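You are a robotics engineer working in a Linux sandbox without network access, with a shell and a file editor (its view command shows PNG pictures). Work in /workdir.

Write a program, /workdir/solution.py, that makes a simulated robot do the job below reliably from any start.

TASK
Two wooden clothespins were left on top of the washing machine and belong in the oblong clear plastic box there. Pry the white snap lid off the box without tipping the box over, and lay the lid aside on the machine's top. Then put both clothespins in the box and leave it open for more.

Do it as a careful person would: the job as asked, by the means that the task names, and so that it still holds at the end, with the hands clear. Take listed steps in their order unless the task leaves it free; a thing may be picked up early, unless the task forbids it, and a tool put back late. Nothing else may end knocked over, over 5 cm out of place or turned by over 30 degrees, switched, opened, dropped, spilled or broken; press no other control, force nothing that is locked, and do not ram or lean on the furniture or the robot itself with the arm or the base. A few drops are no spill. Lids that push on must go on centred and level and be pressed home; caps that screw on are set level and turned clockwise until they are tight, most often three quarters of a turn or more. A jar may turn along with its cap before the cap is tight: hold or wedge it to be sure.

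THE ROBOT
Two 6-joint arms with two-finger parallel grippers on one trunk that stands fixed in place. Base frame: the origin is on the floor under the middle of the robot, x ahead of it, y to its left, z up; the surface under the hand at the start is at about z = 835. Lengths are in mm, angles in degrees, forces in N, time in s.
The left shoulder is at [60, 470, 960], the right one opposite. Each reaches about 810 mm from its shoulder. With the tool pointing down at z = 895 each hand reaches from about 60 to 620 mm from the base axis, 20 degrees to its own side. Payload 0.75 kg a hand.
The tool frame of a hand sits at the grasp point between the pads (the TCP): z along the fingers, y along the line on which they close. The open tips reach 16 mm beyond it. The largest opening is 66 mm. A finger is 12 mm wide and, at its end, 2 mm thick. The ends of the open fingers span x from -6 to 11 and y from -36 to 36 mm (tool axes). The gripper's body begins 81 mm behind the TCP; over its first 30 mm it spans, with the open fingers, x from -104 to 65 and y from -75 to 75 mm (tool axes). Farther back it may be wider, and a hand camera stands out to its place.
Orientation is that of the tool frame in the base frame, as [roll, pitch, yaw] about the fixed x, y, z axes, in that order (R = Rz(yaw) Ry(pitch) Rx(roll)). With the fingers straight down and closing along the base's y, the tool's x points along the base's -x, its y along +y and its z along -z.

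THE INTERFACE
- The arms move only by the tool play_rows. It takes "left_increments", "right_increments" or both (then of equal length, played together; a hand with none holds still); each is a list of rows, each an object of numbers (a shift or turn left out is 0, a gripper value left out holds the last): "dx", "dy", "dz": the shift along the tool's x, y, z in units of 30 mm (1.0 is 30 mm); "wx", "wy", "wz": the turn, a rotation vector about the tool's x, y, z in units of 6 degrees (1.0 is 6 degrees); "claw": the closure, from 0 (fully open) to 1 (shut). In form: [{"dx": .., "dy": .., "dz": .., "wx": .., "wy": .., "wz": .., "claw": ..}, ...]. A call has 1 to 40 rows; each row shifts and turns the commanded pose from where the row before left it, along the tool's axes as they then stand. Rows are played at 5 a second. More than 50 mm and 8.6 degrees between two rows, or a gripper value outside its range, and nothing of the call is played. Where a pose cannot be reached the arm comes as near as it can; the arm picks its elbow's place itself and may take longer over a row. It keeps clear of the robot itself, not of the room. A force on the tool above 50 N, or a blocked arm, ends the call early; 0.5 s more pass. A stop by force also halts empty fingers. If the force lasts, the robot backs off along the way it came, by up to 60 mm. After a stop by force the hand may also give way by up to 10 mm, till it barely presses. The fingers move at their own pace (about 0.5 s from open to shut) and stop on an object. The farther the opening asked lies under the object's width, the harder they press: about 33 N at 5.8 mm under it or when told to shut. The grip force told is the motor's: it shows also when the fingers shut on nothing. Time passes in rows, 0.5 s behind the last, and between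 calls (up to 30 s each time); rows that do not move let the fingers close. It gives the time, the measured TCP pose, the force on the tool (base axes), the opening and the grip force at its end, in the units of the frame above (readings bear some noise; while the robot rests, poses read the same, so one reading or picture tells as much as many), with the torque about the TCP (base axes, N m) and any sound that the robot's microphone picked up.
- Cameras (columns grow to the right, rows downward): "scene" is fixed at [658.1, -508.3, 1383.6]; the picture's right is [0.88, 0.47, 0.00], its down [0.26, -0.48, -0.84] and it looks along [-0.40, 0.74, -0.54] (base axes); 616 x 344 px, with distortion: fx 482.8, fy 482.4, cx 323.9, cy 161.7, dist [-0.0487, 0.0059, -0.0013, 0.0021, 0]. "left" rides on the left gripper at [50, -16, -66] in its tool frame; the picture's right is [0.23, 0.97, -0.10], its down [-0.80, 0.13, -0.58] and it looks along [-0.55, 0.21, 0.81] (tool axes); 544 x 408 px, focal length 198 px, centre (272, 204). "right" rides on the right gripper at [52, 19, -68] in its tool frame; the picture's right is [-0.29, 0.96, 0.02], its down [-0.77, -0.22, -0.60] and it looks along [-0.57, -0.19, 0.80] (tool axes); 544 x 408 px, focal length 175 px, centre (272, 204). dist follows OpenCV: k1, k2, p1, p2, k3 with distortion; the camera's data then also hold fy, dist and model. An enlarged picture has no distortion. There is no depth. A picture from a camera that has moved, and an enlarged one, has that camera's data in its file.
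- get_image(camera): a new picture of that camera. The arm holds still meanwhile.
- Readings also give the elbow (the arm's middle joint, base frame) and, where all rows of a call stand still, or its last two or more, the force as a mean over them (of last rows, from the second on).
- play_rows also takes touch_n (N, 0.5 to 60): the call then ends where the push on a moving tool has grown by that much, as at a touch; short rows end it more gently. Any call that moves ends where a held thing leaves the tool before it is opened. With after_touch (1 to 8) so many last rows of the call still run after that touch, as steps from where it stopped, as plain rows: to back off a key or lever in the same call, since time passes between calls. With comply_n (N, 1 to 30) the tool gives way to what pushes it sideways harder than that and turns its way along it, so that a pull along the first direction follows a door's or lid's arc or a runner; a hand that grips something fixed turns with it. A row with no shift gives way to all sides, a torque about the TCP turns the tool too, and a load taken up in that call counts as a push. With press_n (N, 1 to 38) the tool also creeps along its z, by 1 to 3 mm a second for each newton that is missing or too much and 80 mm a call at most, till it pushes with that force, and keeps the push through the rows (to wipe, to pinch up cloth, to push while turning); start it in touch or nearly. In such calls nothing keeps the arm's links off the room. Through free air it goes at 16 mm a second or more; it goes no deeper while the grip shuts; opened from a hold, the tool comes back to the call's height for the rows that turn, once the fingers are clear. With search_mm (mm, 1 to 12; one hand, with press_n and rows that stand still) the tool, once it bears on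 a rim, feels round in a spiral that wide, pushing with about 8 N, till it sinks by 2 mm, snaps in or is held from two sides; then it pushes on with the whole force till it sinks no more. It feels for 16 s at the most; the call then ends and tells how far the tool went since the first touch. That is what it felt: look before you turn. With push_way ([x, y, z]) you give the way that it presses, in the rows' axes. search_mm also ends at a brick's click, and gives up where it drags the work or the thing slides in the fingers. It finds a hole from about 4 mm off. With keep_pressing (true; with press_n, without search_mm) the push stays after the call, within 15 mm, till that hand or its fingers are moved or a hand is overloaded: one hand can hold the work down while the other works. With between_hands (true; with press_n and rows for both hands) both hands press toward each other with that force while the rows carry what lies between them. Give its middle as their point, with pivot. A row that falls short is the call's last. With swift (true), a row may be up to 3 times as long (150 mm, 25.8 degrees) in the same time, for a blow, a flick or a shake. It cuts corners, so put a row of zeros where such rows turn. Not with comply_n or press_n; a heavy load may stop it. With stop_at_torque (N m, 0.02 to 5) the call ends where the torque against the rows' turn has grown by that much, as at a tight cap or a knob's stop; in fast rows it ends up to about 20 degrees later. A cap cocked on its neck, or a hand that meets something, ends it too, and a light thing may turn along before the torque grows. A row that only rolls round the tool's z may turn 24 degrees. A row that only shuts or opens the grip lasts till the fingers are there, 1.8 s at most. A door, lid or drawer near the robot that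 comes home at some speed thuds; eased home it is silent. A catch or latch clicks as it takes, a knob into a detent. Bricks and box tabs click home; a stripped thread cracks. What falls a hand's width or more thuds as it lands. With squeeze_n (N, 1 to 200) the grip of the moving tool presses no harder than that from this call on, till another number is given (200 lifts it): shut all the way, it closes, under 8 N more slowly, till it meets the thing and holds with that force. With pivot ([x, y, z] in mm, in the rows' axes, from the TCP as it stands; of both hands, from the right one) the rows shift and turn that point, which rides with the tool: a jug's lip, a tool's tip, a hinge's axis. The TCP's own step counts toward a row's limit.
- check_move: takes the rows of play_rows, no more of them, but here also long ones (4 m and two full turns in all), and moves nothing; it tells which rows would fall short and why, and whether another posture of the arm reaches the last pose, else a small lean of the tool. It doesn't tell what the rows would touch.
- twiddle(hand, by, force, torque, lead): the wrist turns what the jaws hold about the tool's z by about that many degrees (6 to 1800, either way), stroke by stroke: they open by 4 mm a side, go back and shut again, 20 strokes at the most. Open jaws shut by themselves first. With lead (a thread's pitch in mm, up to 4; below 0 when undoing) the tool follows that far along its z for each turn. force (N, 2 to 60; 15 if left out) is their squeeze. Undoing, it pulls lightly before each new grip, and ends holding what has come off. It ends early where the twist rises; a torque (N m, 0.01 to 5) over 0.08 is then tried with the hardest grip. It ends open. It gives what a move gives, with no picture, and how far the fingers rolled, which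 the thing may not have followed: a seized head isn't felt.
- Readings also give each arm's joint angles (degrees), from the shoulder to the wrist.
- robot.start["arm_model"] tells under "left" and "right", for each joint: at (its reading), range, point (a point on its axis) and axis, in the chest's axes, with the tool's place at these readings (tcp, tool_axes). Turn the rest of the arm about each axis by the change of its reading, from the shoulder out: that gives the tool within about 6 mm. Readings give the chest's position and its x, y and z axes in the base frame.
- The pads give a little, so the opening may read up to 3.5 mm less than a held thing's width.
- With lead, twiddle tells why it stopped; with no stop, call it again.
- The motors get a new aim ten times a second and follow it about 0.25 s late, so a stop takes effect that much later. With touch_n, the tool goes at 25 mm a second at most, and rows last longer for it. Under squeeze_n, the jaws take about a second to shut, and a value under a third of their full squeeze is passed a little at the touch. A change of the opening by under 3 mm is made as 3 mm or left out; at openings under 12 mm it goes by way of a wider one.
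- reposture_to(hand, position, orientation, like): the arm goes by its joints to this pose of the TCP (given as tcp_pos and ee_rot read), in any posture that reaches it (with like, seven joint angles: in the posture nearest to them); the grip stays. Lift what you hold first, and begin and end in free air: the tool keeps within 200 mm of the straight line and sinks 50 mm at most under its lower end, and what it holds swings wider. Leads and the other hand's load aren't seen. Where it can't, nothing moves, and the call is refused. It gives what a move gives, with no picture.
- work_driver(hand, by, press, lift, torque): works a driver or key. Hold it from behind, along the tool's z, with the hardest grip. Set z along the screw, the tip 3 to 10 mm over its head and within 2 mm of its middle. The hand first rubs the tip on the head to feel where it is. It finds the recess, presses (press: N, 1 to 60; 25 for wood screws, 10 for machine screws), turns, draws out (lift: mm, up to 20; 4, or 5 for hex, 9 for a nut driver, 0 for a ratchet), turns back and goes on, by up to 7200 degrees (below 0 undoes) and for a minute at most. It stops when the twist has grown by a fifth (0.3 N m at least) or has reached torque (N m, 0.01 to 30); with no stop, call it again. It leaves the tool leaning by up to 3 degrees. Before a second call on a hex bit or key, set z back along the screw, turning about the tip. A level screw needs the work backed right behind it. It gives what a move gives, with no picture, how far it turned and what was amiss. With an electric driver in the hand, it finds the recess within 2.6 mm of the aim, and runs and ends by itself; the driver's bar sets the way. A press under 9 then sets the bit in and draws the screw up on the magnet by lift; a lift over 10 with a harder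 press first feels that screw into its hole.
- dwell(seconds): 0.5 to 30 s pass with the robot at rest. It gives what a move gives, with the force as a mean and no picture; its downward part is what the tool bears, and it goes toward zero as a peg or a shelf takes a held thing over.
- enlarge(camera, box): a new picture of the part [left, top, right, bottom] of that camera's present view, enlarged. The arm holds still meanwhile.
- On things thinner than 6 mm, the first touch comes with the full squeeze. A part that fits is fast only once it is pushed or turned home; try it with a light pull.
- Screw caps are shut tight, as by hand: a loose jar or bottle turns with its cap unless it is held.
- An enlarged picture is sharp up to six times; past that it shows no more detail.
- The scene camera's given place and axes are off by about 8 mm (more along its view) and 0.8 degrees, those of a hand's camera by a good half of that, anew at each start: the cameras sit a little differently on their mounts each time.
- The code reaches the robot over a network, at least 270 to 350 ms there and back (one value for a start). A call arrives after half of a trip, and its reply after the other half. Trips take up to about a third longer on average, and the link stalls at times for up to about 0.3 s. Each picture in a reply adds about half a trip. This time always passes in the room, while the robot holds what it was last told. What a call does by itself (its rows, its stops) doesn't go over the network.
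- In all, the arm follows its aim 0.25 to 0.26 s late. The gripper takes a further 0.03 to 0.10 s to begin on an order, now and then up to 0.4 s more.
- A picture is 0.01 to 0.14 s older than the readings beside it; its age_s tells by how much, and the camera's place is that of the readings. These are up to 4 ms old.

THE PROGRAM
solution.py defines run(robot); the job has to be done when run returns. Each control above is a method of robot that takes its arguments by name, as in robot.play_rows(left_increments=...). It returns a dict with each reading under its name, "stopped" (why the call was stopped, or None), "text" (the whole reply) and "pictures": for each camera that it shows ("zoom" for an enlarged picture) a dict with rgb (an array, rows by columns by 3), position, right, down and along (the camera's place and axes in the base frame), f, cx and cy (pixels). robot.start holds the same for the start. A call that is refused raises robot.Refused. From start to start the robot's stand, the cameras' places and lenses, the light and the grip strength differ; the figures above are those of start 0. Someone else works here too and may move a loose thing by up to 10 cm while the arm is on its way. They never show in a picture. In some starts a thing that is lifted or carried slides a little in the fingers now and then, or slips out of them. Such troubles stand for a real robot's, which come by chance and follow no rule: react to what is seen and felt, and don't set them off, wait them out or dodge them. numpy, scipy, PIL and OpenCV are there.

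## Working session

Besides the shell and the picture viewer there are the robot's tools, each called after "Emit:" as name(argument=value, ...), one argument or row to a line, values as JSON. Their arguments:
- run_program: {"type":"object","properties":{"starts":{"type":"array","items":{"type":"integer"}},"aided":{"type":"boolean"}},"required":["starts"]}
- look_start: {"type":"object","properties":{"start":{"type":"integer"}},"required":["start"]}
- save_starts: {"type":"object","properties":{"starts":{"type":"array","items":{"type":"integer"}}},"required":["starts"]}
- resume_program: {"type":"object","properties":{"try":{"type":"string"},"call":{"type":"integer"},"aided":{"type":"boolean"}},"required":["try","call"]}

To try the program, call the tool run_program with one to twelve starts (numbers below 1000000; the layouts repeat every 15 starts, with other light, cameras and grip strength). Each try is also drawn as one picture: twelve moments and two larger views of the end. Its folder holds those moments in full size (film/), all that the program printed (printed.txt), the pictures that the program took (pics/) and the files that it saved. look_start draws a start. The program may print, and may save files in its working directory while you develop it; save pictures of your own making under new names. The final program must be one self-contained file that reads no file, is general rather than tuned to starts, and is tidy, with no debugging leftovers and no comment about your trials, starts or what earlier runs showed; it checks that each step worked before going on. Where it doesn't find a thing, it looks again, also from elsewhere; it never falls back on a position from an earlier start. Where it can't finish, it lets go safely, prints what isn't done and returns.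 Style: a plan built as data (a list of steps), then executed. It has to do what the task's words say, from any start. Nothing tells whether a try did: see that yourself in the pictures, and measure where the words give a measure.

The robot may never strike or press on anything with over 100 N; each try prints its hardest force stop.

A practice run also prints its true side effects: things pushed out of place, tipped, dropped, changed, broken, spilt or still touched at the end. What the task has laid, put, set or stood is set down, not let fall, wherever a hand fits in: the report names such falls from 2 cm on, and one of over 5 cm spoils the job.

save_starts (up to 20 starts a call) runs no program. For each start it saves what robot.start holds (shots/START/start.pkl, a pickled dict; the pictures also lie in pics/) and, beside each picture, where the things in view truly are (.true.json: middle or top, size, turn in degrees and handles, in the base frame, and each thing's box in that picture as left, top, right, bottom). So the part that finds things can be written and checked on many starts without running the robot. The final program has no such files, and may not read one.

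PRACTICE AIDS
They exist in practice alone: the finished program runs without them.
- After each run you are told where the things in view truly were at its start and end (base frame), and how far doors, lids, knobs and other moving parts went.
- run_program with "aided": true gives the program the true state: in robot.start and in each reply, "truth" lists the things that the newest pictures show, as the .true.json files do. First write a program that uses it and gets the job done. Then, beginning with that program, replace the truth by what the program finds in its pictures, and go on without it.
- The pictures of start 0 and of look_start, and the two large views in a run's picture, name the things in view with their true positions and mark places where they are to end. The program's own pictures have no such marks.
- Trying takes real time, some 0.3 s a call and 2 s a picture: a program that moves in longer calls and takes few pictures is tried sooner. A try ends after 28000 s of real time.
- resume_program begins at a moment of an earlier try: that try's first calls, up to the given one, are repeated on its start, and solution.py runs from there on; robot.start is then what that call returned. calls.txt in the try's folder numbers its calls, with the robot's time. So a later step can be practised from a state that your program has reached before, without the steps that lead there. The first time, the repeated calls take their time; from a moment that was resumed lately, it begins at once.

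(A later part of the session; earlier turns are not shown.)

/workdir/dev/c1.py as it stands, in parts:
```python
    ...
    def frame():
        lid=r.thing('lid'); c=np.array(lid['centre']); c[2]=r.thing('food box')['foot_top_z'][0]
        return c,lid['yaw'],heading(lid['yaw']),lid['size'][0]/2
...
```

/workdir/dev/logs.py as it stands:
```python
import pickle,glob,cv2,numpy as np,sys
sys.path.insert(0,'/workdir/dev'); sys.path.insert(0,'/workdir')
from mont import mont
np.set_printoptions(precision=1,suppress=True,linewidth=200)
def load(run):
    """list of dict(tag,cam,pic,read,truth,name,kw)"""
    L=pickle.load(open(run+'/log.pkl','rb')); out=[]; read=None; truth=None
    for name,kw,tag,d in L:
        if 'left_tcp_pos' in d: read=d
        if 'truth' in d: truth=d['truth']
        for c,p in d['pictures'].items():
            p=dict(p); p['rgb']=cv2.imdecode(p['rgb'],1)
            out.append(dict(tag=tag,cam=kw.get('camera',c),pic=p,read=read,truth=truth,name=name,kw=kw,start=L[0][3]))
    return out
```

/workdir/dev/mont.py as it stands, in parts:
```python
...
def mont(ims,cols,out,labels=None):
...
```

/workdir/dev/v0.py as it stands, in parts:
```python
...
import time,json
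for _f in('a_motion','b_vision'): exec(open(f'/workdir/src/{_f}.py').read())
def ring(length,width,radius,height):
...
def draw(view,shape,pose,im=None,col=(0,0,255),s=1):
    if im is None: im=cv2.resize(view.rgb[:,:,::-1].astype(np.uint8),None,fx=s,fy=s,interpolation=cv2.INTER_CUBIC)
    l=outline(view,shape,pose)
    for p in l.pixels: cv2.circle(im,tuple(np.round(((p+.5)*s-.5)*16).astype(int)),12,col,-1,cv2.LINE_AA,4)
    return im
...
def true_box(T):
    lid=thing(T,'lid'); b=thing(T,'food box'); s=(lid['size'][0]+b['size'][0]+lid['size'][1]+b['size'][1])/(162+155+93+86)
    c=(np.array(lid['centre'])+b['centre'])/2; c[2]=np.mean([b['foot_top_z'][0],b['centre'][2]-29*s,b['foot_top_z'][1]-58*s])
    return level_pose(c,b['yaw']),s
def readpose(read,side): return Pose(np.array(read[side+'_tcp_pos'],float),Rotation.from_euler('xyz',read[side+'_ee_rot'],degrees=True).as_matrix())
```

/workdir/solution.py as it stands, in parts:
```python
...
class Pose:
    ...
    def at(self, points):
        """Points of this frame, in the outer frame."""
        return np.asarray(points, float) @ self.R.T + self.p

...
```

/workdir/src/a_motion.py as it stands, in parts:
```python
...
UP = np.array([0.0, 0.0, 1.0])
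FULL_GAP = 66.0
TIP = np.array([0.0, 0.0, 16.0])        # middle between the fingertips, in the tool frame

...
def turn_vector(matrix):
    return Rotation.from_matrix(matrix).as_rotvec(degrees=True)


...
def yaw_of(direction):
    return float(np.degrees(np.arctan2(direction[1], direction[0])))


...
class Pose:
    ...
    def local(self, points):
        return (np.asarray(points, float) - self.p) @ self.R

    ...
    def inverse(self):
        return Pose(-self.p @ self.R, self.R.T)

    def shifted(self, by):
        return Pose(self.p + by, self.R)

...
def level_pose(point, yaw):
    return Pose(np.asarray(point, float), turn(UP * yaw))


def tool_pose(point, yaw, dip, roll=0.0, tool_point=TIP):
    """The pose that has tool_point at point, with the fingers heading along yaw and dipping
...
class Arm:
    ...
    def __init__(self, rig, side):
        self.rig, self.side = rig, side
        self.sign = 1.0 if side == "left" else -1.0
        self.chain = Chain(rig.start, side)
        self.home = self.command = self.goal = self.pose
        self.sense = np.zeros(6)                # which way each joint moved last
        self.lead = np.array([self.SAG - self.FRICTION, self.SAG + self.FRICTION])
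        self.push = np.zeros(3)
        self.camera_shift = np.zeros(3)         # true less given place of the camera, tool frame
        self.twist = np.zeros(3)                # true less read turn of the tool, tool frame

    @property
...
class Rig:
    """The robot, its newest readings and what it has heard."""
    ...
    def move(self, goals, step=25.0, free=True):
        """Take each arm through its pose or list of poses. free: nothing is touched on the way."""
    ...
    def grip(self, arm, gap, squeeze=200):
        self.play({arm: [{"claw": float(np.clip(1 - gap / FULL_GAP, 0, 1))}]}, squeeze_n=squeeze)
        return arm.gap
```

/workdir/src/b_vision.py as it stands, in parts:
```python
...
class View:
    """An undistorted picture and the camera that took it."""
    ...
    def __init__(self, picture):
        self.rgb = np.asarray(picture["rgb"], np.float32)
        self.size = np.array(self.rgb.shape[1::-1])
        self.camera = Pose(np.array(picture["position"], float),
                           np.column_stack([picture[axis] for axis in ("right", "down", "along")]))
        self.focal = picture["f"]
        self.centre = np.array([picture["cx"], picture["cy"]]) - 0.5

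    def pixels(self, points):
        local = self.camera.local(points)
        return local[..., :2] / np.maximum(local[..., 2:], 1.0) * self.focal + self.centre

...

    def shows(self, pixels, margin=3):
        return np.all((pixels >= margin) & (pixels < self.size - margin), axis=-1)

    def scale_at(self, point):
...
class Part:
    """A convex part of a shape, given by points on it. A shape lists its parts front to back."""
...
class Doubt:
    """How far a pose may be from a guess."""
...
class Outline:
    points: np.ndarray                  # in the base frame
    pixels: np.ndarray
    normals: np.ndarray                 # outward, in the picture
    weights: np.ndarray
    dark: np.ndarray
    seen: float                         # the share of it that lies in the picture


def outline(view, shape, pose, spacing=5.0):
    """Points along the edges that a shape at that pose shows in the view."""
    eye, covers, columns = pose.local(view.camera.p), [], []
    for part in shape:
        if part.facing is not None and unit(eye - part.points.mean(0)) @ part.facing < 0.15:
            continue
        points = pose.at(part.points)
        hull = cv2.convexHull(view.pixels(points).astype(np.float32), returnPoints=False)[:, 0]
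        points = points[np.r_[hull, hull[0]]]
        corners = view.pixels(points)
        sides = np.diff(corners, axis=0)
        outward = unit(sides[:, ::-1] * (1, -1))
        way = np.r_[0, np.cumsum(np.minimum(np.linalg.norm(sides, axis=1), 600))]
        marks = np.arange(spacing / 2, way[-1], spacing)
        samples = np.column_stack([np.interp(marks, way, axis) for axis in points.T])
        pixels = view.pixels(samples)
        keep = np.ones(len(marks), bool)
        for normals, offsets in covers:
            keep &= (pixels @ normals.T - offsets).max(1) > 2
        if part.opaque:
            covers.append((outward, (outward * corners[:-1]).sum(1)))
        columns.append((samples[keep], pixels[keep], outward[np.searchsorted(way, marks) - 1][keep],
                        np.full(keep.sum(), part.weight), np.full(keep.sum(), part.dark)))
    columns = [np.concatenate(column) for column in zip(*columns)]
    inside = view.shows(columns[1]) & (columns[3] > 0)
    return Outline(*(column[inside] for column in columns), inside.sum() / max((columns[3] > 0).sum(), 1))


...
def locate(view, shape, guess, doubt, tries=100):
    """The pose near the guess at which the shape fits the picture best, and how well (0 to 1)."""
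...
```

View /workdir/dev/m1.png

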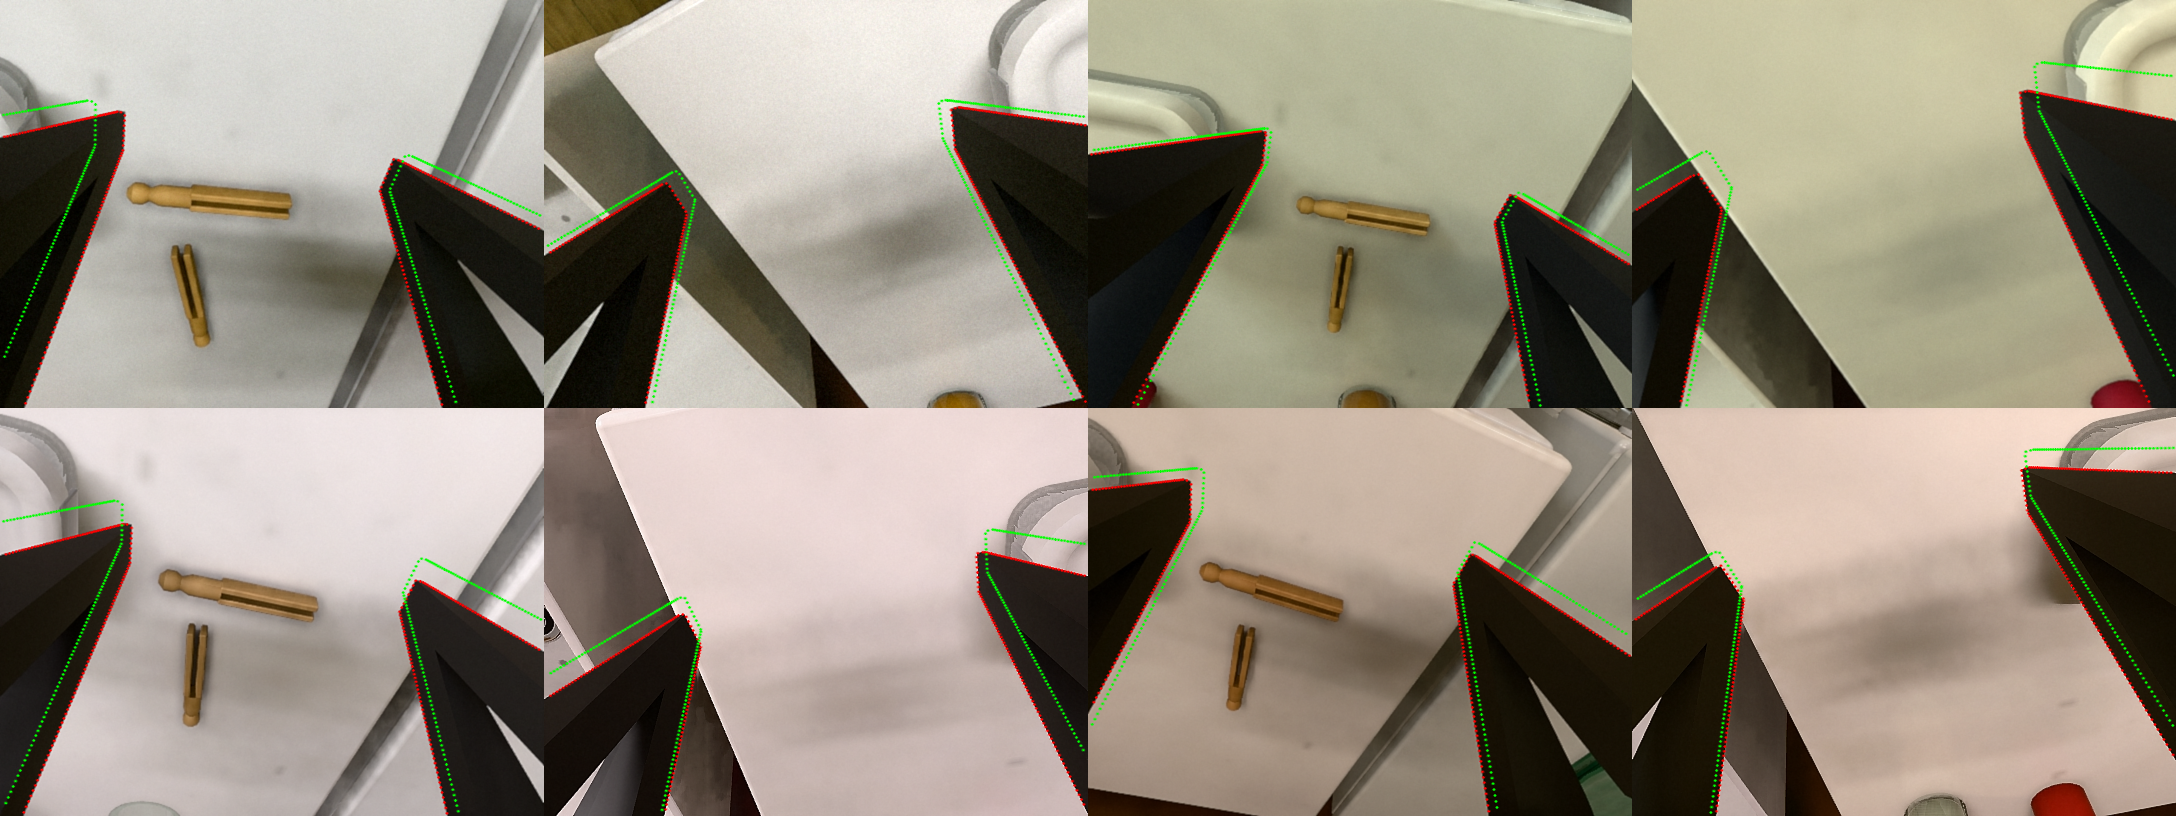

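```bash
cd /workdir
cat > src/c_shapes.py <<'EOF'


# ---------------------------------------------------------------- the things

def ring(length, width, radius, height):
    """A level rectangle with round corners."""
    angles = np.radians(np.add.outer([0, 90, 180, 270], np.linspace(0, 90, 6)))
    corners = np.array([[1, 1], [-1, 1], [-1, -1], [1, -1]]) * (length / 2 - radius, width / 2 - radius)
    flat = corners[:, None] + radius * np.stack([np.cos(angles), np.sin(angles)], -1)
    return np.c_[flat.reshape(-1, 2), np.full(24, height)]


def scaled(shape, scale):
    return [replace(part, points=part.points * scale) for part in shape]


# The box's frame: x along it, toward the robot's left, and z up from the middle of its foot.
TAB_FACE, TAB_FOOT, TAB_TOP, TAB_WIDTH = 81.3, 40.0, 60.4, 47.2
TABS = [Part(np.array([[end * TAB_FACE, side * TAB_WIDTH / 2, z] for side in (1, -1) for z in (TAB_FOOT, TAB_TOP)]),
             weight=2.0, dark=True, facing=np.array([end, 0.0, 0.0])) for end in (1, -1)]
LID = TABS + [Part(np.vstack([ring(162.5, 93, 28.3, 49), ring(162.5, 93, 28.3, 63.2), ring(148.5, 79, 21.3, 65)]))]
BODY = np.vstack([ring(134.5, 63.5, 18, 0), ring(141, 70, 21.3, 4.6), ring(145, 79.7, 22.6, 52)])
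SHUT_BOX = LID + [Part(BODY, weight=0.7)]

FINGER = np.array([[-1.4, -0.2, 16], [8.2, -0.2, 16], [8.2, 1.3, 16], [-31.8, 8, -70], [21.5, 30.5, -50]])


def fingers(gap):
    """The fingers as their own camera sees them, in the tool frame."""
    return [Part((FINGER + (0, gap / 2, 0)) * (1, side, 1), dark=True) for side in (1, -1)]
EOF
sed -i "s/for _f in('a_motion','b_vision')/for _f in('a_motion','b_vision','c_shapes')/" dev/v0.py
cat > dev/v4.py <<'EOF'
exec(open('/workdir/dev/v0.py').read())
for k in range(6):
    E=load(f'runs/013_start{k}'); out=[]
    for side,sg in(('left',1),('right',-1)):
        e=[e for e in E if e['tag']=='cal' and e['cam']==side][0]; v=View(e['pic']); g=readpose(e['read'],side)
        p,m=locate(v,fingers(66),g,Doubt(10,10,.7,.7)); fix=v.camera.inverse()@g@p.inverse()@v.camera
        r=[]
        for tag in('far','near'):
            e=[e for e in E if e['tag']==tag and e['cam']==side][0]; v=View(e['pic']); v.camera=v.camera@fix; g,s=true_box(e['truth'])
            p,m=locate(v,SHUT_BOX,g,Doubt(30,30,8,5)) if tag=='far' else locate(v,SHUT_BOX,p,Doubt(15,15,1,1))
            t=p.at([sg*81,0,50]); r.append((v.camera.p,t-v.camera.p)); out+=[v.camera.p+s*(t-v.camera.p)-g.at(s*np.array([sg*81,0,50]))]
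        out+=[round(np.linalg.norm(r[0][0]-r[1][0])/np.linalg.norm(r[0][1]-r[1][1]),3)]
    print(k,round(s,3),*out)
EOF
python dev/v4.py
```

```text
0 1.05 [ 1.7 -3.1 -0.7] [-0.6 -3.6 -0.2] 1.047 [-7.   2.2 -6.3] [-6.8  4.2 -4.3] 1.043
1 1.0 [-1.3 -1.7 -0.3] [ 1.3 -1.2 -0.5] 0.999 [-16.4   2.  -16.1] [-15.2   6.3 -11.8] 0.979
2 1.026 [-5.6 -2.6  2.4] [-2.7 -3.2  2.2] 1.032 [-11.7   2.8  -9.6] [-10.1   5.9  -6.9] 1.02
3 1.032 [-6.8  0.4 -6.9] [-5.9 -2.2 -6.3] 1.046 [-5.5  2.8 -1.5] [-2.3  3.3 -0.4] 1.026
4 0.984 [-0.5  1.3  3.1] [3.6 2.3 2.7] 0.976 [ -3.1  -1.8 -11.1] [-6.4 -0.3 -9.6] 0.975
5 0.984 [ 4.   2.2 -3.6] [ 0.8  1.6 -4.6] 0.999 [ 8.7 -2.7  5.9] [ 7.  -4.3  3.7] 0.995
```

Emit:
save_starts(
  starts=[1001,2002,3003,4004,5005,6006,7007,8008,9009,10010,123456,234567,345678,456789,567890,678901,789012,890123,901234,999999],
)

```text
shots/1001: start.pkl, pics/000_scene.true.json, pics/000_right.true.json, pics/000_left.true.json
shots/2002: start.pkl, pics/000_scene.true.json, pics/000_right.true.json, pics/000_left.true.json
shots/3003: start.pkl, pics/000_scene.true.json, pics/000_right.true.json, pics/000_left.true.json
shots/4004: start.pkl, pics/000_scene.true.json, pics/000_right.true.json, pics/000_left.true.json
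shots/5005: start.pkl, pics/000_scene.true.json, pics/000_right.true.json, pics/000_left.true.json
shots/6006: start.pkl, pics/000_scene.true.json, pics/000_right.true.json, pics/000_left.true.json
shots/7007: start.pkl, pics/000_scene.true.json, pics/000_right.true.json, pics/000_left.true.json
shots/8008: start.pkl, pics/000_scene.true.json, pics/000_right.true.json, pics/000_left.true.json
shots/9009: start.pkl, pics/000_scene.true.json, pics/000_right.true.json, pics/000_left.true.json
shots/10010: start.pkl, pics/000_scene.true.json, pics/000_right.true.json, pics/000_left.true.json
shots/123456: start.pkl, pics/000_scene.true.json, pics/000_right.true.json, pics/000_left.true.json
shots/234567: start.pkl, pics/000_scene.true.json, pics/000_right.true.json, pics/000_left.true.json
shots/345678: start.pkl, pics/000_scene.true.json, pics/000_right.true.json, pics/000_left.true.json
shots/456789: start.pkl, pics/000_scene.true.json, pics/000_right.true.json, pics/000_left.true.json
shots/567890: start.pkl, pics/000_scene.true.json, pics/000_right.true.json, pics/000_left.true.json
shots/678901: start.pkl, pics/000_scene.true.json, pics/000_right.true.json, pics/000_left.true.json
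shots/789012: start.pkl, pics/000_scene.true.json, pics/000_right.true.json, pics/000_left.true.json
shots/890123: start.pkl, pics/000_scene.true.json, pics/000_right.true.json, pics/000_left.true.json
shots/901234: start.pkl, pics/000_scene.true.json, pics/000_right.true.json, pics/000_left.true.json
shots/999999: start.pkl, pics/000_scene.true.json, pics/000_right.true.json, pics/000_left.true.json
```

```bash
cd /workdir && cat >> dev/v0.py <<'EOF'
import os
def shots():
    for k in sorted(map(int,os.listdir('shots'))):
        st=pickle.load(open(f'shots/{k}/start.pkl','rb')); T=[]
        for c in('scene','left','right'):
            t=json.load(open(f'shots/{k}/pics/000_{c}.true.json')); t=t if isinstance(t,list) else t['things']
            T+=[x for x in t if not any(y['name']==x['name'] and y.get('centre')==x.get('centre') for y in T)]
        yield k,st,T
def fakezoom(p,box):
    h,w=p['rgb'].shape[:2]; l,t,r,b=box; z=w/(r-l); K=np.array([[p['f'],0,p['cx']-.5],[0,p.get('fy',p['f']),p['cy']-.5],[0,0,1]])
    q={k:v for k,v in p.items() if k not in('dist','fy')}; q['f']=p['f']*z; q['cx']=(p['cx']-l)*z; q['cy']=(p['cy']-t)*z
    m=cv2.initUndistortRectifyMap(K,np.array(p.get('dist',np.zeros(5))),None,np.array([[q['f'],0,q['cx']-.5],[0,q['f'],q['cy']-.5],[0,0,1]]),(w,h),cv2.CV_32FC1)
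    q['rgb']=cv2.remap(p['rgb'],*m,cv2.INTER_CUBIC); return q
EOF
cat > dev/v5.py <<'EOF'
exec(open('/workdir/dev/v0.py').read())
ims=[];lab=[]
def frame(view,points):
    px=view.pixels(points); lo,hi=np.clip(px.min(0),0,view.size),np.clip(px.max(0),0,view.size)
    half=view.size/2*np.clip(((hi-lo)/view.size).max(),1/6,1); c=np.clip((lo+hi)/2,half,view.size-half); return np.round(np.r_[c-half,c+half]).astype(int)
for k,st,T in shots():
    p=st['pictures']['scene']; g0=level_pose([450,-40,845],90)
    b=frame(View(p),g0.at(ring(600,400,100,30))); v=View(fakezoom(p,b)); g,s=true_box(T); t=time.time()
    q,m=locate(v,SHUT_BOX,g0,Doubt(180,20,35,0.7),tries=600)
    print(k,k%15,p['position'].round(),round(p['f']),p.get('model'),b[2]-b[0],'z',round(g.p[2]),round(s,2),'|',round(m,2),q.p-g.p,round(turn_vector(q.R@g.R.T)[2],1),round(time.time()-t,1))
    ims.append(cv2.resize(draw(v,SHUT_BOX,q),None,fx=.66,fy=.66,interpolation=cv2.INTER_AREA)); lab.append(k)
mont(ims,6,'dev/m1.png',lab)
EOF
python dev/v5.py
```

```text
0 0 [ 658. -508. 1384.] 483 radial 395 z 847 1.05 | 0.61 [  3.5 -19.   25.4] 1.1 0.8
1 1 [ 206.  926. 1530.] 473 radial 262 z 843 1.0 | 0.67 [ -0.3  11.9 -16.3] -0.0 0.8
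2 2 [ 488. -900. 1689.] 455 radial 307 z 857 1.03 | 0.63 [-2.6 16.   0.3] 1.5 0.7
3 3 [ 398.  461. 1466.] 455 radial 329 z 855 1.03 | 0.68 [-12.5  17.7  14.6] -1.5 0.8
4 4 [ 212.  708. 1830.] 455 radial 333 z 844 0.98 | 0.49 [-4.2  3.9 -1.6] -2.7 0.6
5 5 [ 225. -527. 1452.] 488 radial 356 z 845 0.98 | 0.74 [ 4.9 -1.2 -5.3] 0.2 0.8
6 6 [ 436. -633. 1398.] 464 radial 358 z 842 0.97 | 0.55 [-0.1 15.4 -6.4] 0.5 0.9
7 7 [ 514. -414. 1611.] 455 radial 446 z 850 1.03 | 0.63 [ -6.6 -13.8   9.3] -0.5 0.6
8 8 [ 474. -474. 1464.] 469 radial 345 z 854 0.99 | 0.58 [  6.9  27.  -13.6] -0.6 0.8
9 9 [ 524.  584. 1456.] 454 radial 382 z 857 1.03 | 0.74 [ -9.6 -13.5  -1.7] -1.7 0.7
10 10 [ 616.  486. 1503.] 478 radial 424 z 845 1.0 | 0.63 [-18.8  -8.  -10.9] -1.5 0.7
11 11 [ 288.  610. 1418.] 473 radial 370 z 854 1.01 | 0.66 [ -7.9  -4.3 -14.1] 0.4 0.8
12 12 [ 476.  481. 1579.] 459 radial 443 z 851 1.0 | 0.76 [-17.7  -0.9  -2. ] -0.6 0.7
13 13 [ 324.  625. 1382.] 459 radial 374 z 846 1.0 | 0.74 [ -1.1 -18.4  -3.9] 2.0 0.8
14 14 [ 558. -533. 1468.] 464 radial 378 z 850 1.01 | 0.64 [-3.5 13.3 -0.8] 0.2 0.8
15 0 [ 561. -490. 1469.] 459 radial 351 z 847 1.05 | 0.73 [ 10.6 -18.3  27.1] -0.6 0.8
16 1 [ 450.  603. 1422.] 457 radial 381 z 843 1.0 | 0.75 [  6.6 -21.6 -10.3] -0.6 0.7
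17 2 [ 337. -636. 1458.] 473 radial 398 z 857 1.03 | 0.83 [ 1.6 12.2 18.4] 0.9 0.7
18 3 [ 668. -664. 1413.] 450 radial 398 z 855 1.03 | 0.78 [23.5 -7.3 24.2] -0.6 0.7
19 4 [ 534.  475. 1555.] 446 radial 453 z 844 0.98 | 0.56 [  0.4 -12.5 -17.1] -1.7 0.6
1001 11 [ 544. -421. 1593.] 455 radial 435 z 854 1.01 | 0.59 [ 2.9 -2.  -4. ] -0.4 0.7
2002 7 [ 519. -480. 1556.] 469 radial 433 z 850 1.03 | 0.71 [-11.1 -11.    1.6] 0.3 0.7
3003 3 [ 182.  779. 1597.] 464 radial 327 z 855 1.03 | 0.57 [-17.4  15.9  -3.3] 0.1 0.7
4004 14 [ 254. -463. 1530.] 469 radial 348 z 850 1.01 | 0.67 [ 1.2 -1.5 -5.6] 0.9 0.8
5005 10 [ 313. -554. 1527.] 473 radial 384 z 845 1.0 | 0.68 [-2.4  5.   8. ] 0.8 0.8
6006 6 [ 338. -584. 1465.] 469 radial 384 z 842 0.97 | 0.66 [  8.7  16.2 -24.3] 0.9 0.8
7007 2 [ 533.  558. 1389.] 449 radial 339 z 857 1.03 | 0.76 [-3.6 -6.3 -3.4] -0.2 0.9
8008 13 [ 222. -531. 1469.] 459 radial 358 z 846 1.0 | 0.68 [ -9.3   1.6 -14.1] 1.6 0.8
9009 9 [ 619.  533. 1492.] 458 radial 401 z 857 1.03 | 0.69 [12.2 20.4 11.3] -0.9 0.7
10010 5 [ 270.  636. 1375.] 464 radial 360 z 845 0.98 | 0.72 [ -1.2 -16.1 -27.4] -0.9 0.8
123456 6 [ 483.  572. 1431.] 460 radial 383 z 842 0.97 | 0.64 [  5.3 -27.6  -7.3] -1.6 0.8
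234567 12 [ 169. -542. 1420.] 478 radial 362 z 851 1.0 | 0.62 [ 5.4 13.5  0.9] 0.4 0.8
345678 3 [ 619. -642. 1504.] 464 radial 459 z 855 1.03 | 0.54 [-3.6 -5.5  5.7] 0.7 0.6
456789 9 [ 708. -544. 1386.] 450 radial 351 z 857 1.03 | 0.58 [-11.2  17.7   0.1] 0.4 0.9
567890 5 [ 515.  652. 1372.] 456 radial 371 z 845 0.98 | 0.67 [ -5.3 -32.3 -11.5] -0.9 0.8
678901 1 [ 326.  531. 1508.] 455 radial 421 z 843 1.0 | 0.59 [-20.9   9.9  -4.9] -3.0 0.7
789012 12 [ 465.  476. 1582.] 464 radial 451 z 851 1.0 | 0.73 [ -3.4 -18.   -6.9] -0.3 0.7
890123 8 [ 110.  833. 1765.] 473 radial 301 z 854 0.99 | 0.63 [ 11.8 -14.7 -17.1] -1.1 0.7
901234 4 [ 270.  631. 1382.] 473 radial 385 z 844 0.98 | 0.72 [  2.8 -31.9 -25. ] -1.4 0.8
999999 9 [ 458. -399. 1629.] 469 radial 432 z 857 1.03 | 0.66 [-4.8  3.1 12. ] 0.1 0.7
```

View /workdir/dev/m1.png

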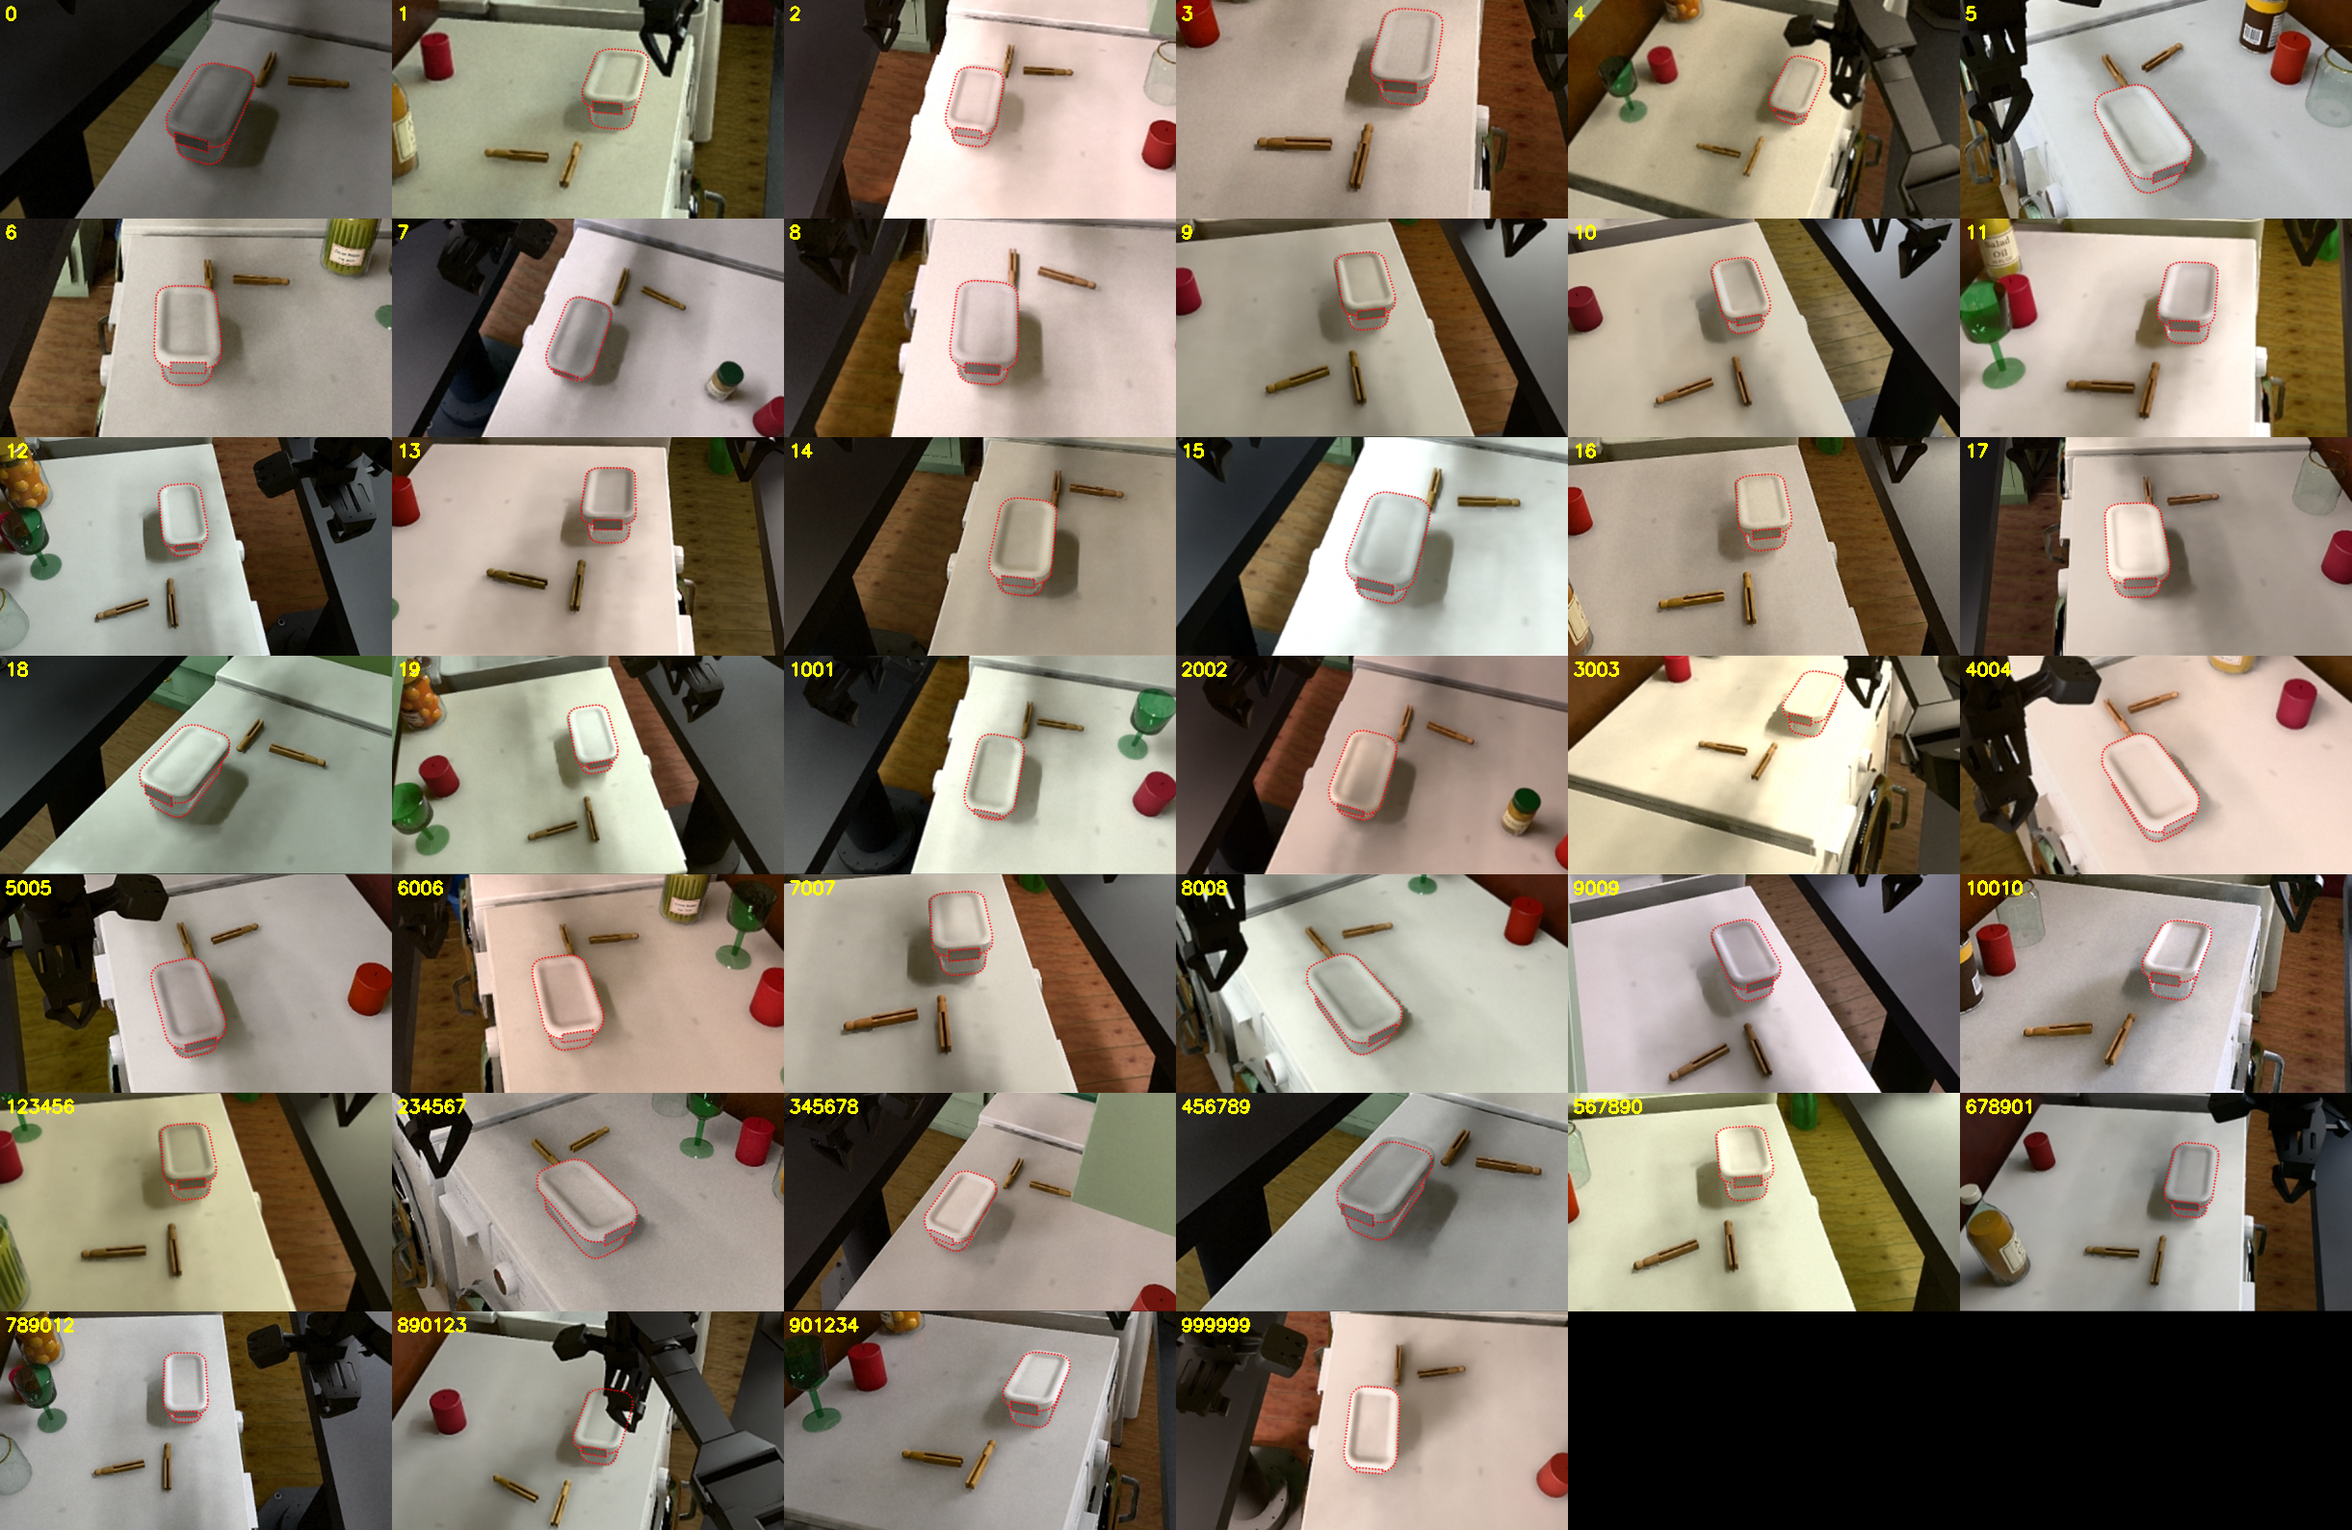

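```bash
cd /workdir && cat > dev/t.py <<'EOF'
exec(open('/workdir/dev/v0.py').read())
seen={}
for k,st,T in shots():
    g,s=true_box(T)
    for t in T:
        if 'size' in t and t['name'] not in('lid','food box'):
            seen.setdefault(k%15,set()).add((t['name'].split()[-1],*map(int,g.local(t['centre'])[:2]),int(t['size'][1]/2)))
for k in sorted(seen): print(k,[x for x in sorted(seen[k],key=lambda x:x[2]) if x[0]!='clothespin'][:3])
for k in range(6):
    E=load(f'runs/013_start{k}'); st=E[0]['start']; o=[]
    for e in E:
        if e['cam']=='scene': continue
        m=readpose(e['read'],e['cam']).inverse()@View(e['pic']).camera
        if e['name']=='start': seen[e['cam']]=m
        else: d=seen[e['cam']].inverse()@m; o.append((round(np.linalg.norm(d.p),2),round(np.linalg.norm(turn_vector(d.R)),2)))
    print(np.array(o).T.tolist())
EOF
python dev/t.py
```

```text
0 []
1 [('bottle', 218, -299, 33)]
2 []
3 [('bottle', -181, -338, 33)]
4 []
5 []
6 []
7 []
8 []
9 []
10 []
11 []
12 []
13 []
14 []
[[0.57, 0.54, 0.54, 0.54, 0.29, 0.31, 0.64, 0.8], [0.05, 0.09, 0.05, 0.09, 0.17, 0.06, 0.17, 0.08]]
[[0.31, 0.91, 0.31, 0.91, 0.48, 0.77, 1.27, 0.96], [0.15, 0.19, 0.15, 0.19, 0.08, 0.26, 0.12, 0.15]]
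[[0.4, 1.07, 0.4, 1.07, 0.31, 0.4, 1.01, 0.93], [0.04, 0.12, 0.04, 0.12, 0.09, 0.04, 0.11, 0.15]]
[[0.82, 0.54, 0.82, 0.54, 0.5, 0.24, 1.12, 1.14], [0.09, 0.04, 0.09, 0.04, 0.1, 0.07, 0.07, 0.12]]
[[2.14, 0.38, 2.13, 0.38, 0.16, 0.1, 0.87, 0.27], [0.18, 0.09, 0.19, 0.09, 0.09, 0.1, 0.3, 0.07]]
[[0.36, 1.64, 0.36, 1.64, 0.48, 0.54, 0.9, 1.03], [0.12, 0.33, 0.12, 0.33, 0.08, 0.14, 0.22, 0.04]]
```

```bash
cd /workdir && python - <<'EOF'
s=open('src/a_motion.py').read()
s=s.replace("""        self.camera_shift = np.zeros(3)         # true less given place of the camera, tool frame
        self.twist = np.zeros(3)                # true less read turn of the tool, tool frame
""","")
s=s.replace("TIP = np.array([0.0, 0.0, 16.0]) ","TIP = np.array([3.4, 0.0, 16.0]) ")
open('src/a_motion.py','w').write(s)
s=open('src/b_vision.py').read()
s=s.replace("""        self.centre = np.array([picture["cx"], picture["cy"]]) - 0.5
""","""        self.centre = np.array([picture["cx"], picture["cy"]]) - 0.5
        self.hidden = np.ones(self.rgb.shape[:2], np.uint8)
        self.hidden[3:-3, 3:-3] = 0
""")
s=s.replace("""    def shows(self, pixels, margin=3):
        return np.all((pixels >= margin) & (pixels < self.size - margin), axis=-1)
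""","""    def read(self, image, pixels):
        place = np.clip(np.round(pixels), 0, self.size - 1).astype(int)
        return image[place[..., 1], place[..., 0]]

    def hide(self, points):
        \"\"\"Note that a convex thing with these corners blocks the view.\"\"\"
        hull = cv2.convexHull(np.round(self.pixels(points)).astype(np.int32))
        cv2.polylines(cv2.fillConvexPoly(self.hidden, hull, 1), [hull], True, 1, 7)
""")
s=s.replace("inside = view.shows(columns[1]) & (columns[3] > 0)\n    return Outline(*(column[inside] for column in columns), inside.sum() / max((columns[3] > 0).sum(), 1))","seen = view.read(view.hidden, columns[1]) == 0\n    return Outline(*(column[seen] for column in columns), seen.sum() / max(len(seen), 1))")
s=s.replace("# the share of it that lies in the picture","# the share of it that the picture shows")
open('src/b_vision.py','w').write(s)
EOF
cat > src/d_camera.py <<'EOF'


class Camera:
    """One of the robot's cameras; arm is the one that it rides on, if any."""

    def __init__(self, rig, name, arm=None):
        self.robot, self.name, self.arm = rig.robot, name, arm
        self.wide = View(rig.start["pictures"][name])
        self.mount = arm.pose.inverse() @ self.wide.camera if arm else None
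        self.error = Pose(np.zeros(3), np.eye(3))       # its true place, in the frame of its given one

    def look(self, points, margin=0.0, hide_fingers=True):
        """An enlarged picture that takes in the points and so many mm around them."""
        if self.arm:
            self.wide.camera = self.arm.pose @ self.mount @ self.error
        size = self.wide.size
        around = np.vstack([points + margin * way for way in np.vstack([np.eye(3), -np.eye(3)])])
        pixels = np.clip(self.wide.pixels(around), 0, size)
        half = size / 2 * np.clip((np.ptp(pixels, axis=0) / size).max(), 0.25, 1.0)
        middle = np.clip((pixels.min(0) + pixels.max(0)) / 2, half, size - half)
        box = [int(round(value)) for value in (*(middle - half), *(middle + half))]
        view = View(self.robot.enlarge(camera=self.name, box=box)["pictures"]["zoom"])
        if self.arm:
            tool = view.camera @ self.mount.inverse()
            view.camera = view.camera @ self.error
            for finger in fingers(self.arm.gap) if hide_fingers else []:
                view.hide(tool.at(finger.points))
        return view

    def find(self, shape, guess, doubt, tries=100):
        points = guess.at(np.vstack([part.points for part in shape]))
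        view = self.look(points, margin=min(doubt.level, 120))
        return Sighting(*locate(view, shape, guess, doubt, tries), view)

    def calibrate(self):
        """Find the camera's true place on its hand from where it sees the fingers."""
        self.error = Pose(np.zeros(3), np.eye(3))
        shape = fingers(self.arm.gap)
        tips = self.arm.pose.at([finger.points[0] for finger in shape])
        view = self.look(tips, margin=30, hide_fingers=False)
        tool = view.camera @ self.mount.inverse()
        seen, match = locate(view, shape, tool, Doubt(12, 12, 0.7, 0.7))
        if match > 0.6:
            self.error = view.camera.inverse() @ tool @ seen.inverse() @ view.camera
        return match > 0.6


@dataclass(frozen=True)
class Sighting:
    pose: Pose
    match: float
    view: View
EOF
cat > dev/spy.py <<'EOF'


import pickle, time
np.set_printoptions(precision=1,suppress=True,linewidth=200)
class Spy:
    def __init__(s,robot):
        global SPY; SPY=s
        s.r=robot; s.start=robot.start; s.Refused=robot.Refused; s.log=[]; s.truth=None; s.tag=''; s.note('start',{},robot.start); s.n=0
    def note(s,name,kw,rep):
        if 'truth' in rep: s.truth=rep['truth']
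        d={k:v for k,v in rep.items() if k not in('pictures','text')}
        d['pictures']={c:{k:(v if k!='rgb' else cv2.imencode('.png',v)[1]) for k,v in p.items()} for c,p in rep.get('pictures',{}).items()}
        s.log.append((name,{k:v for k,v in kw.items() if 'incr' not in k},s.tag,d))
    def save(s): pickle.dump(s.log,open('log.pkl','wb'))
    def __getattr__(s,name):
        def f(**kw):
            rep=getattr(s.r,name)(**kw); s.note(name,kw,rep); return rep
        return f
    def thing(s,name,k=0): return [t for t in s.truth if t['name']==name and 'centre' in t][k]
    def state(s,*names):
        return ' '.join(f"{t['name'][-3:]}{[int(v) for v in t['centre']]}y{t['yaw']:.0f}t{t['tilt']:.0f}".replace(' ','') for t in s.truth or [] if t['name'][-3:] in(names or('box','lid')) and 'centre' in t and 'yaw' in t)
_locate=locate
def locate(view,shape,guess,doubt,tries=100):
    pose,m=_locate(view,shape,guess,doubt,tries)
    im=np.ascontiguousarray(view.rgb[:,:,::-1].astype(np.uint8))
    for p in outline(view,shape,pose).pixels: cv2.circle(im,tuple(np.round(p*16).astype(int).tolist()),12,(0,0,255),-1,cv2.LINE_AA,4)
    cv2.putText(im,f'{SPY.n} {SPY.tag} {m:.2f}',(5,im.shape[0]-8),0,0.6,(0,255,0),2); cv2.imwrite(f'fit{SPY.n:02d}.jpg',im); SPY.n+=1
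    SPY.log[-1][1].setdefault('fits',[]).append(dict(camera=astuple(view.camera),guess=astuple(guess),doubt=astuple(doubt),pose=astuple(pose),match=m,hidden=cv2.imencode('.png',view.hidden)[1],tries=tries,shape=[astuple(p) for p in shape]))
    return pose,m
EOF
cat > dev/c2.py <<'EOF'
LOWER_TIP=TIP+(0,33,0)
def run(robot):
    r=Spy(robot); rig=Rig(r); L,R=rig.arms
    scene=Camera(rig,'scene'); cam={a:Camera(rig,a.side,a) for a in rig.arms}
    def say(*a): print(*a,r.state(),'|',L.pose.p-L.goal.p,R.pose.p-R.goal.p,round(R.gap,1),rig.heard)
    try:
        r.tag='cal'; ok=[c.calibrate() for c in cam.values()]
        r.tag='scene'; s=scene.find(SHUT_BOX,level_pose([450,-40,845],90),Doubt(180,25,35,.7),600); box=level_pose(s.pose.p,yaw_of(s.pose.R[:,0])); k=1.0
        def hold(back=0,up=0): return tool_pose([-72.5*k-back,0,31.5*k+up],0,39)
        def lever(back=0,up=0,dip=21): return tool_pose([72*k+back,0,31.5*k+up],180,dip,-90,LOWER_TIP)
        rig.move({R:box@hold(85,115),L:box@lever(85,90)})
        r.tag='far'; far={a:cam[a].find(SHUT_BOX,box,Doubt(35,35,8,5),200) for a in rig.arms}
        rig.move({R:far[R].pose@hold(32,6),L:far[L].pose@lever(35,8)},step=15)
        r.tag='near'; near={a:cam[a].find(SHUT_BOX,far[a].pose,Doubt(15,15,1.5,1)) for a in rig.arms}
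        ks=[]
        for a in rig.arms:
            t=[x.pose.at([a.sign*81,0,50])-x.view.camera.p for x in(far[a],near[a])]; ks.append(np.linalg.norm(far[a].view.camera.p-near[a].view.camera.p)/np.linalg.norm(t[0]-t[1]))
        k=np.mean(ks); shape=scaled(SHUT_BOX,k)
        print(ok,'scale',np.round(ks,3).tolist(),round(r.thing('lid')['size'][0]/162,3),[round(x.match,2) for x in(s,*far.values(),*near.values())])
        B={a:Pose(x.view.camera.p+k*(x.pose.p-x.view.camera.p),x.pose.R) for a,x in near.items()}
        rig.move({R:[B[R]@hold(15),B[R]@hold()]},step=5,free=False); say('in')
        rig.grip(R,0); say('grip')
        r.tag='grip'; x=cam[R].find(shape,B[R],Doubt(12,12,2,2)); print('tip in box',x.pose.local(R.pose.at(TIP)))
        x=cam[L].find(shape,B[L],Doubt(15,10,5,3)); b=x.pose
        rig.move({L:[b@lever(18),b@lever(-1)]},step=5,free=False); say('under')
        r.tag='under'; x=cam[L].find(shape,b,Doubt(8,8,2,2)); print('lever in box',x.pose.local(L.pose.at(LOWER_TIP)))
        rig.move({L:b@lever(-1,7)},step=2,free=False); say('rise')
        u=box.R[:,0]
        for F,dip in((8,21),(14,21),(20,21),(20,27),(20,33),(26,39),(30,45)):
            L.push=-u*F; R.push=u*F
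            rig.move({L:b@lever(-1,7,dip),R:R.goal},step=4,free=False); say(F,dip)
            if 'pop' in ' '.join(rig.heard): break
        r.tag='pop'; cam[L].look(b.at(BODY),20)
        L.push=R.push=np.zeros(3)
        rig.move({L:b@lever(2,7,dip),R:R.goal},step=4,free=False); say('unload')
        rig.move({L:[b@lever(4,2,dip),b@lever(30,2,dip)]},step=5,free=False); say('out')
        rig.move({R:R.goal.shifted(UP*40)},step=5,free=False); say('lift')
        r.tag='lifted'; cam[L].look(b.at(BODY),30); cam[R].look(b.at(BODY),30)
        spot=B[R].shifted(box.R@[-70,-120,0])
        rig.move({R:spot@hold(0,40),L:b@lever(85,90)},step=12); say('carried')
        x=cam[R].find(scaled(LID,k),spot.shifted(UP*40),Doubt(12,12,5,5)); print('tip in lid',x.pose.local(R.pose.at(TIP)),round(x.match,2))
        rig.move({R:spot@tool_pose([-72.5*k,0,-3],0,44)},step=6,free=False); say('down')
        rig.grip(R,66); say('open')
        rig.move({R:[spot@tool_pose([-105,0,15],0,44),spot@tool_pose([-120,0,120],0,44)]},step=12); say('away')
        r.tag='openscene'; scene.look(box.at(BODY),120)
        for dip,back,up in((60,70,150),(60,40,90),(75,40,120),(90,20,120)):
            rig.move({L:box@tool_pose([back,0,up],180,dip)}); r.tag='openhand'; cam[L].look(box.at(BODY),25)
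    finally: r.save()
EOF
cat > dev/mk.sh <<'EOF'
cd /workdir; cat src/[a-d]_*.py dev/spy.py dev/$1.py > solution.py; python -c "import solution"
EOF
sh dev/mk.sh c2
```

```text
(no output)
```

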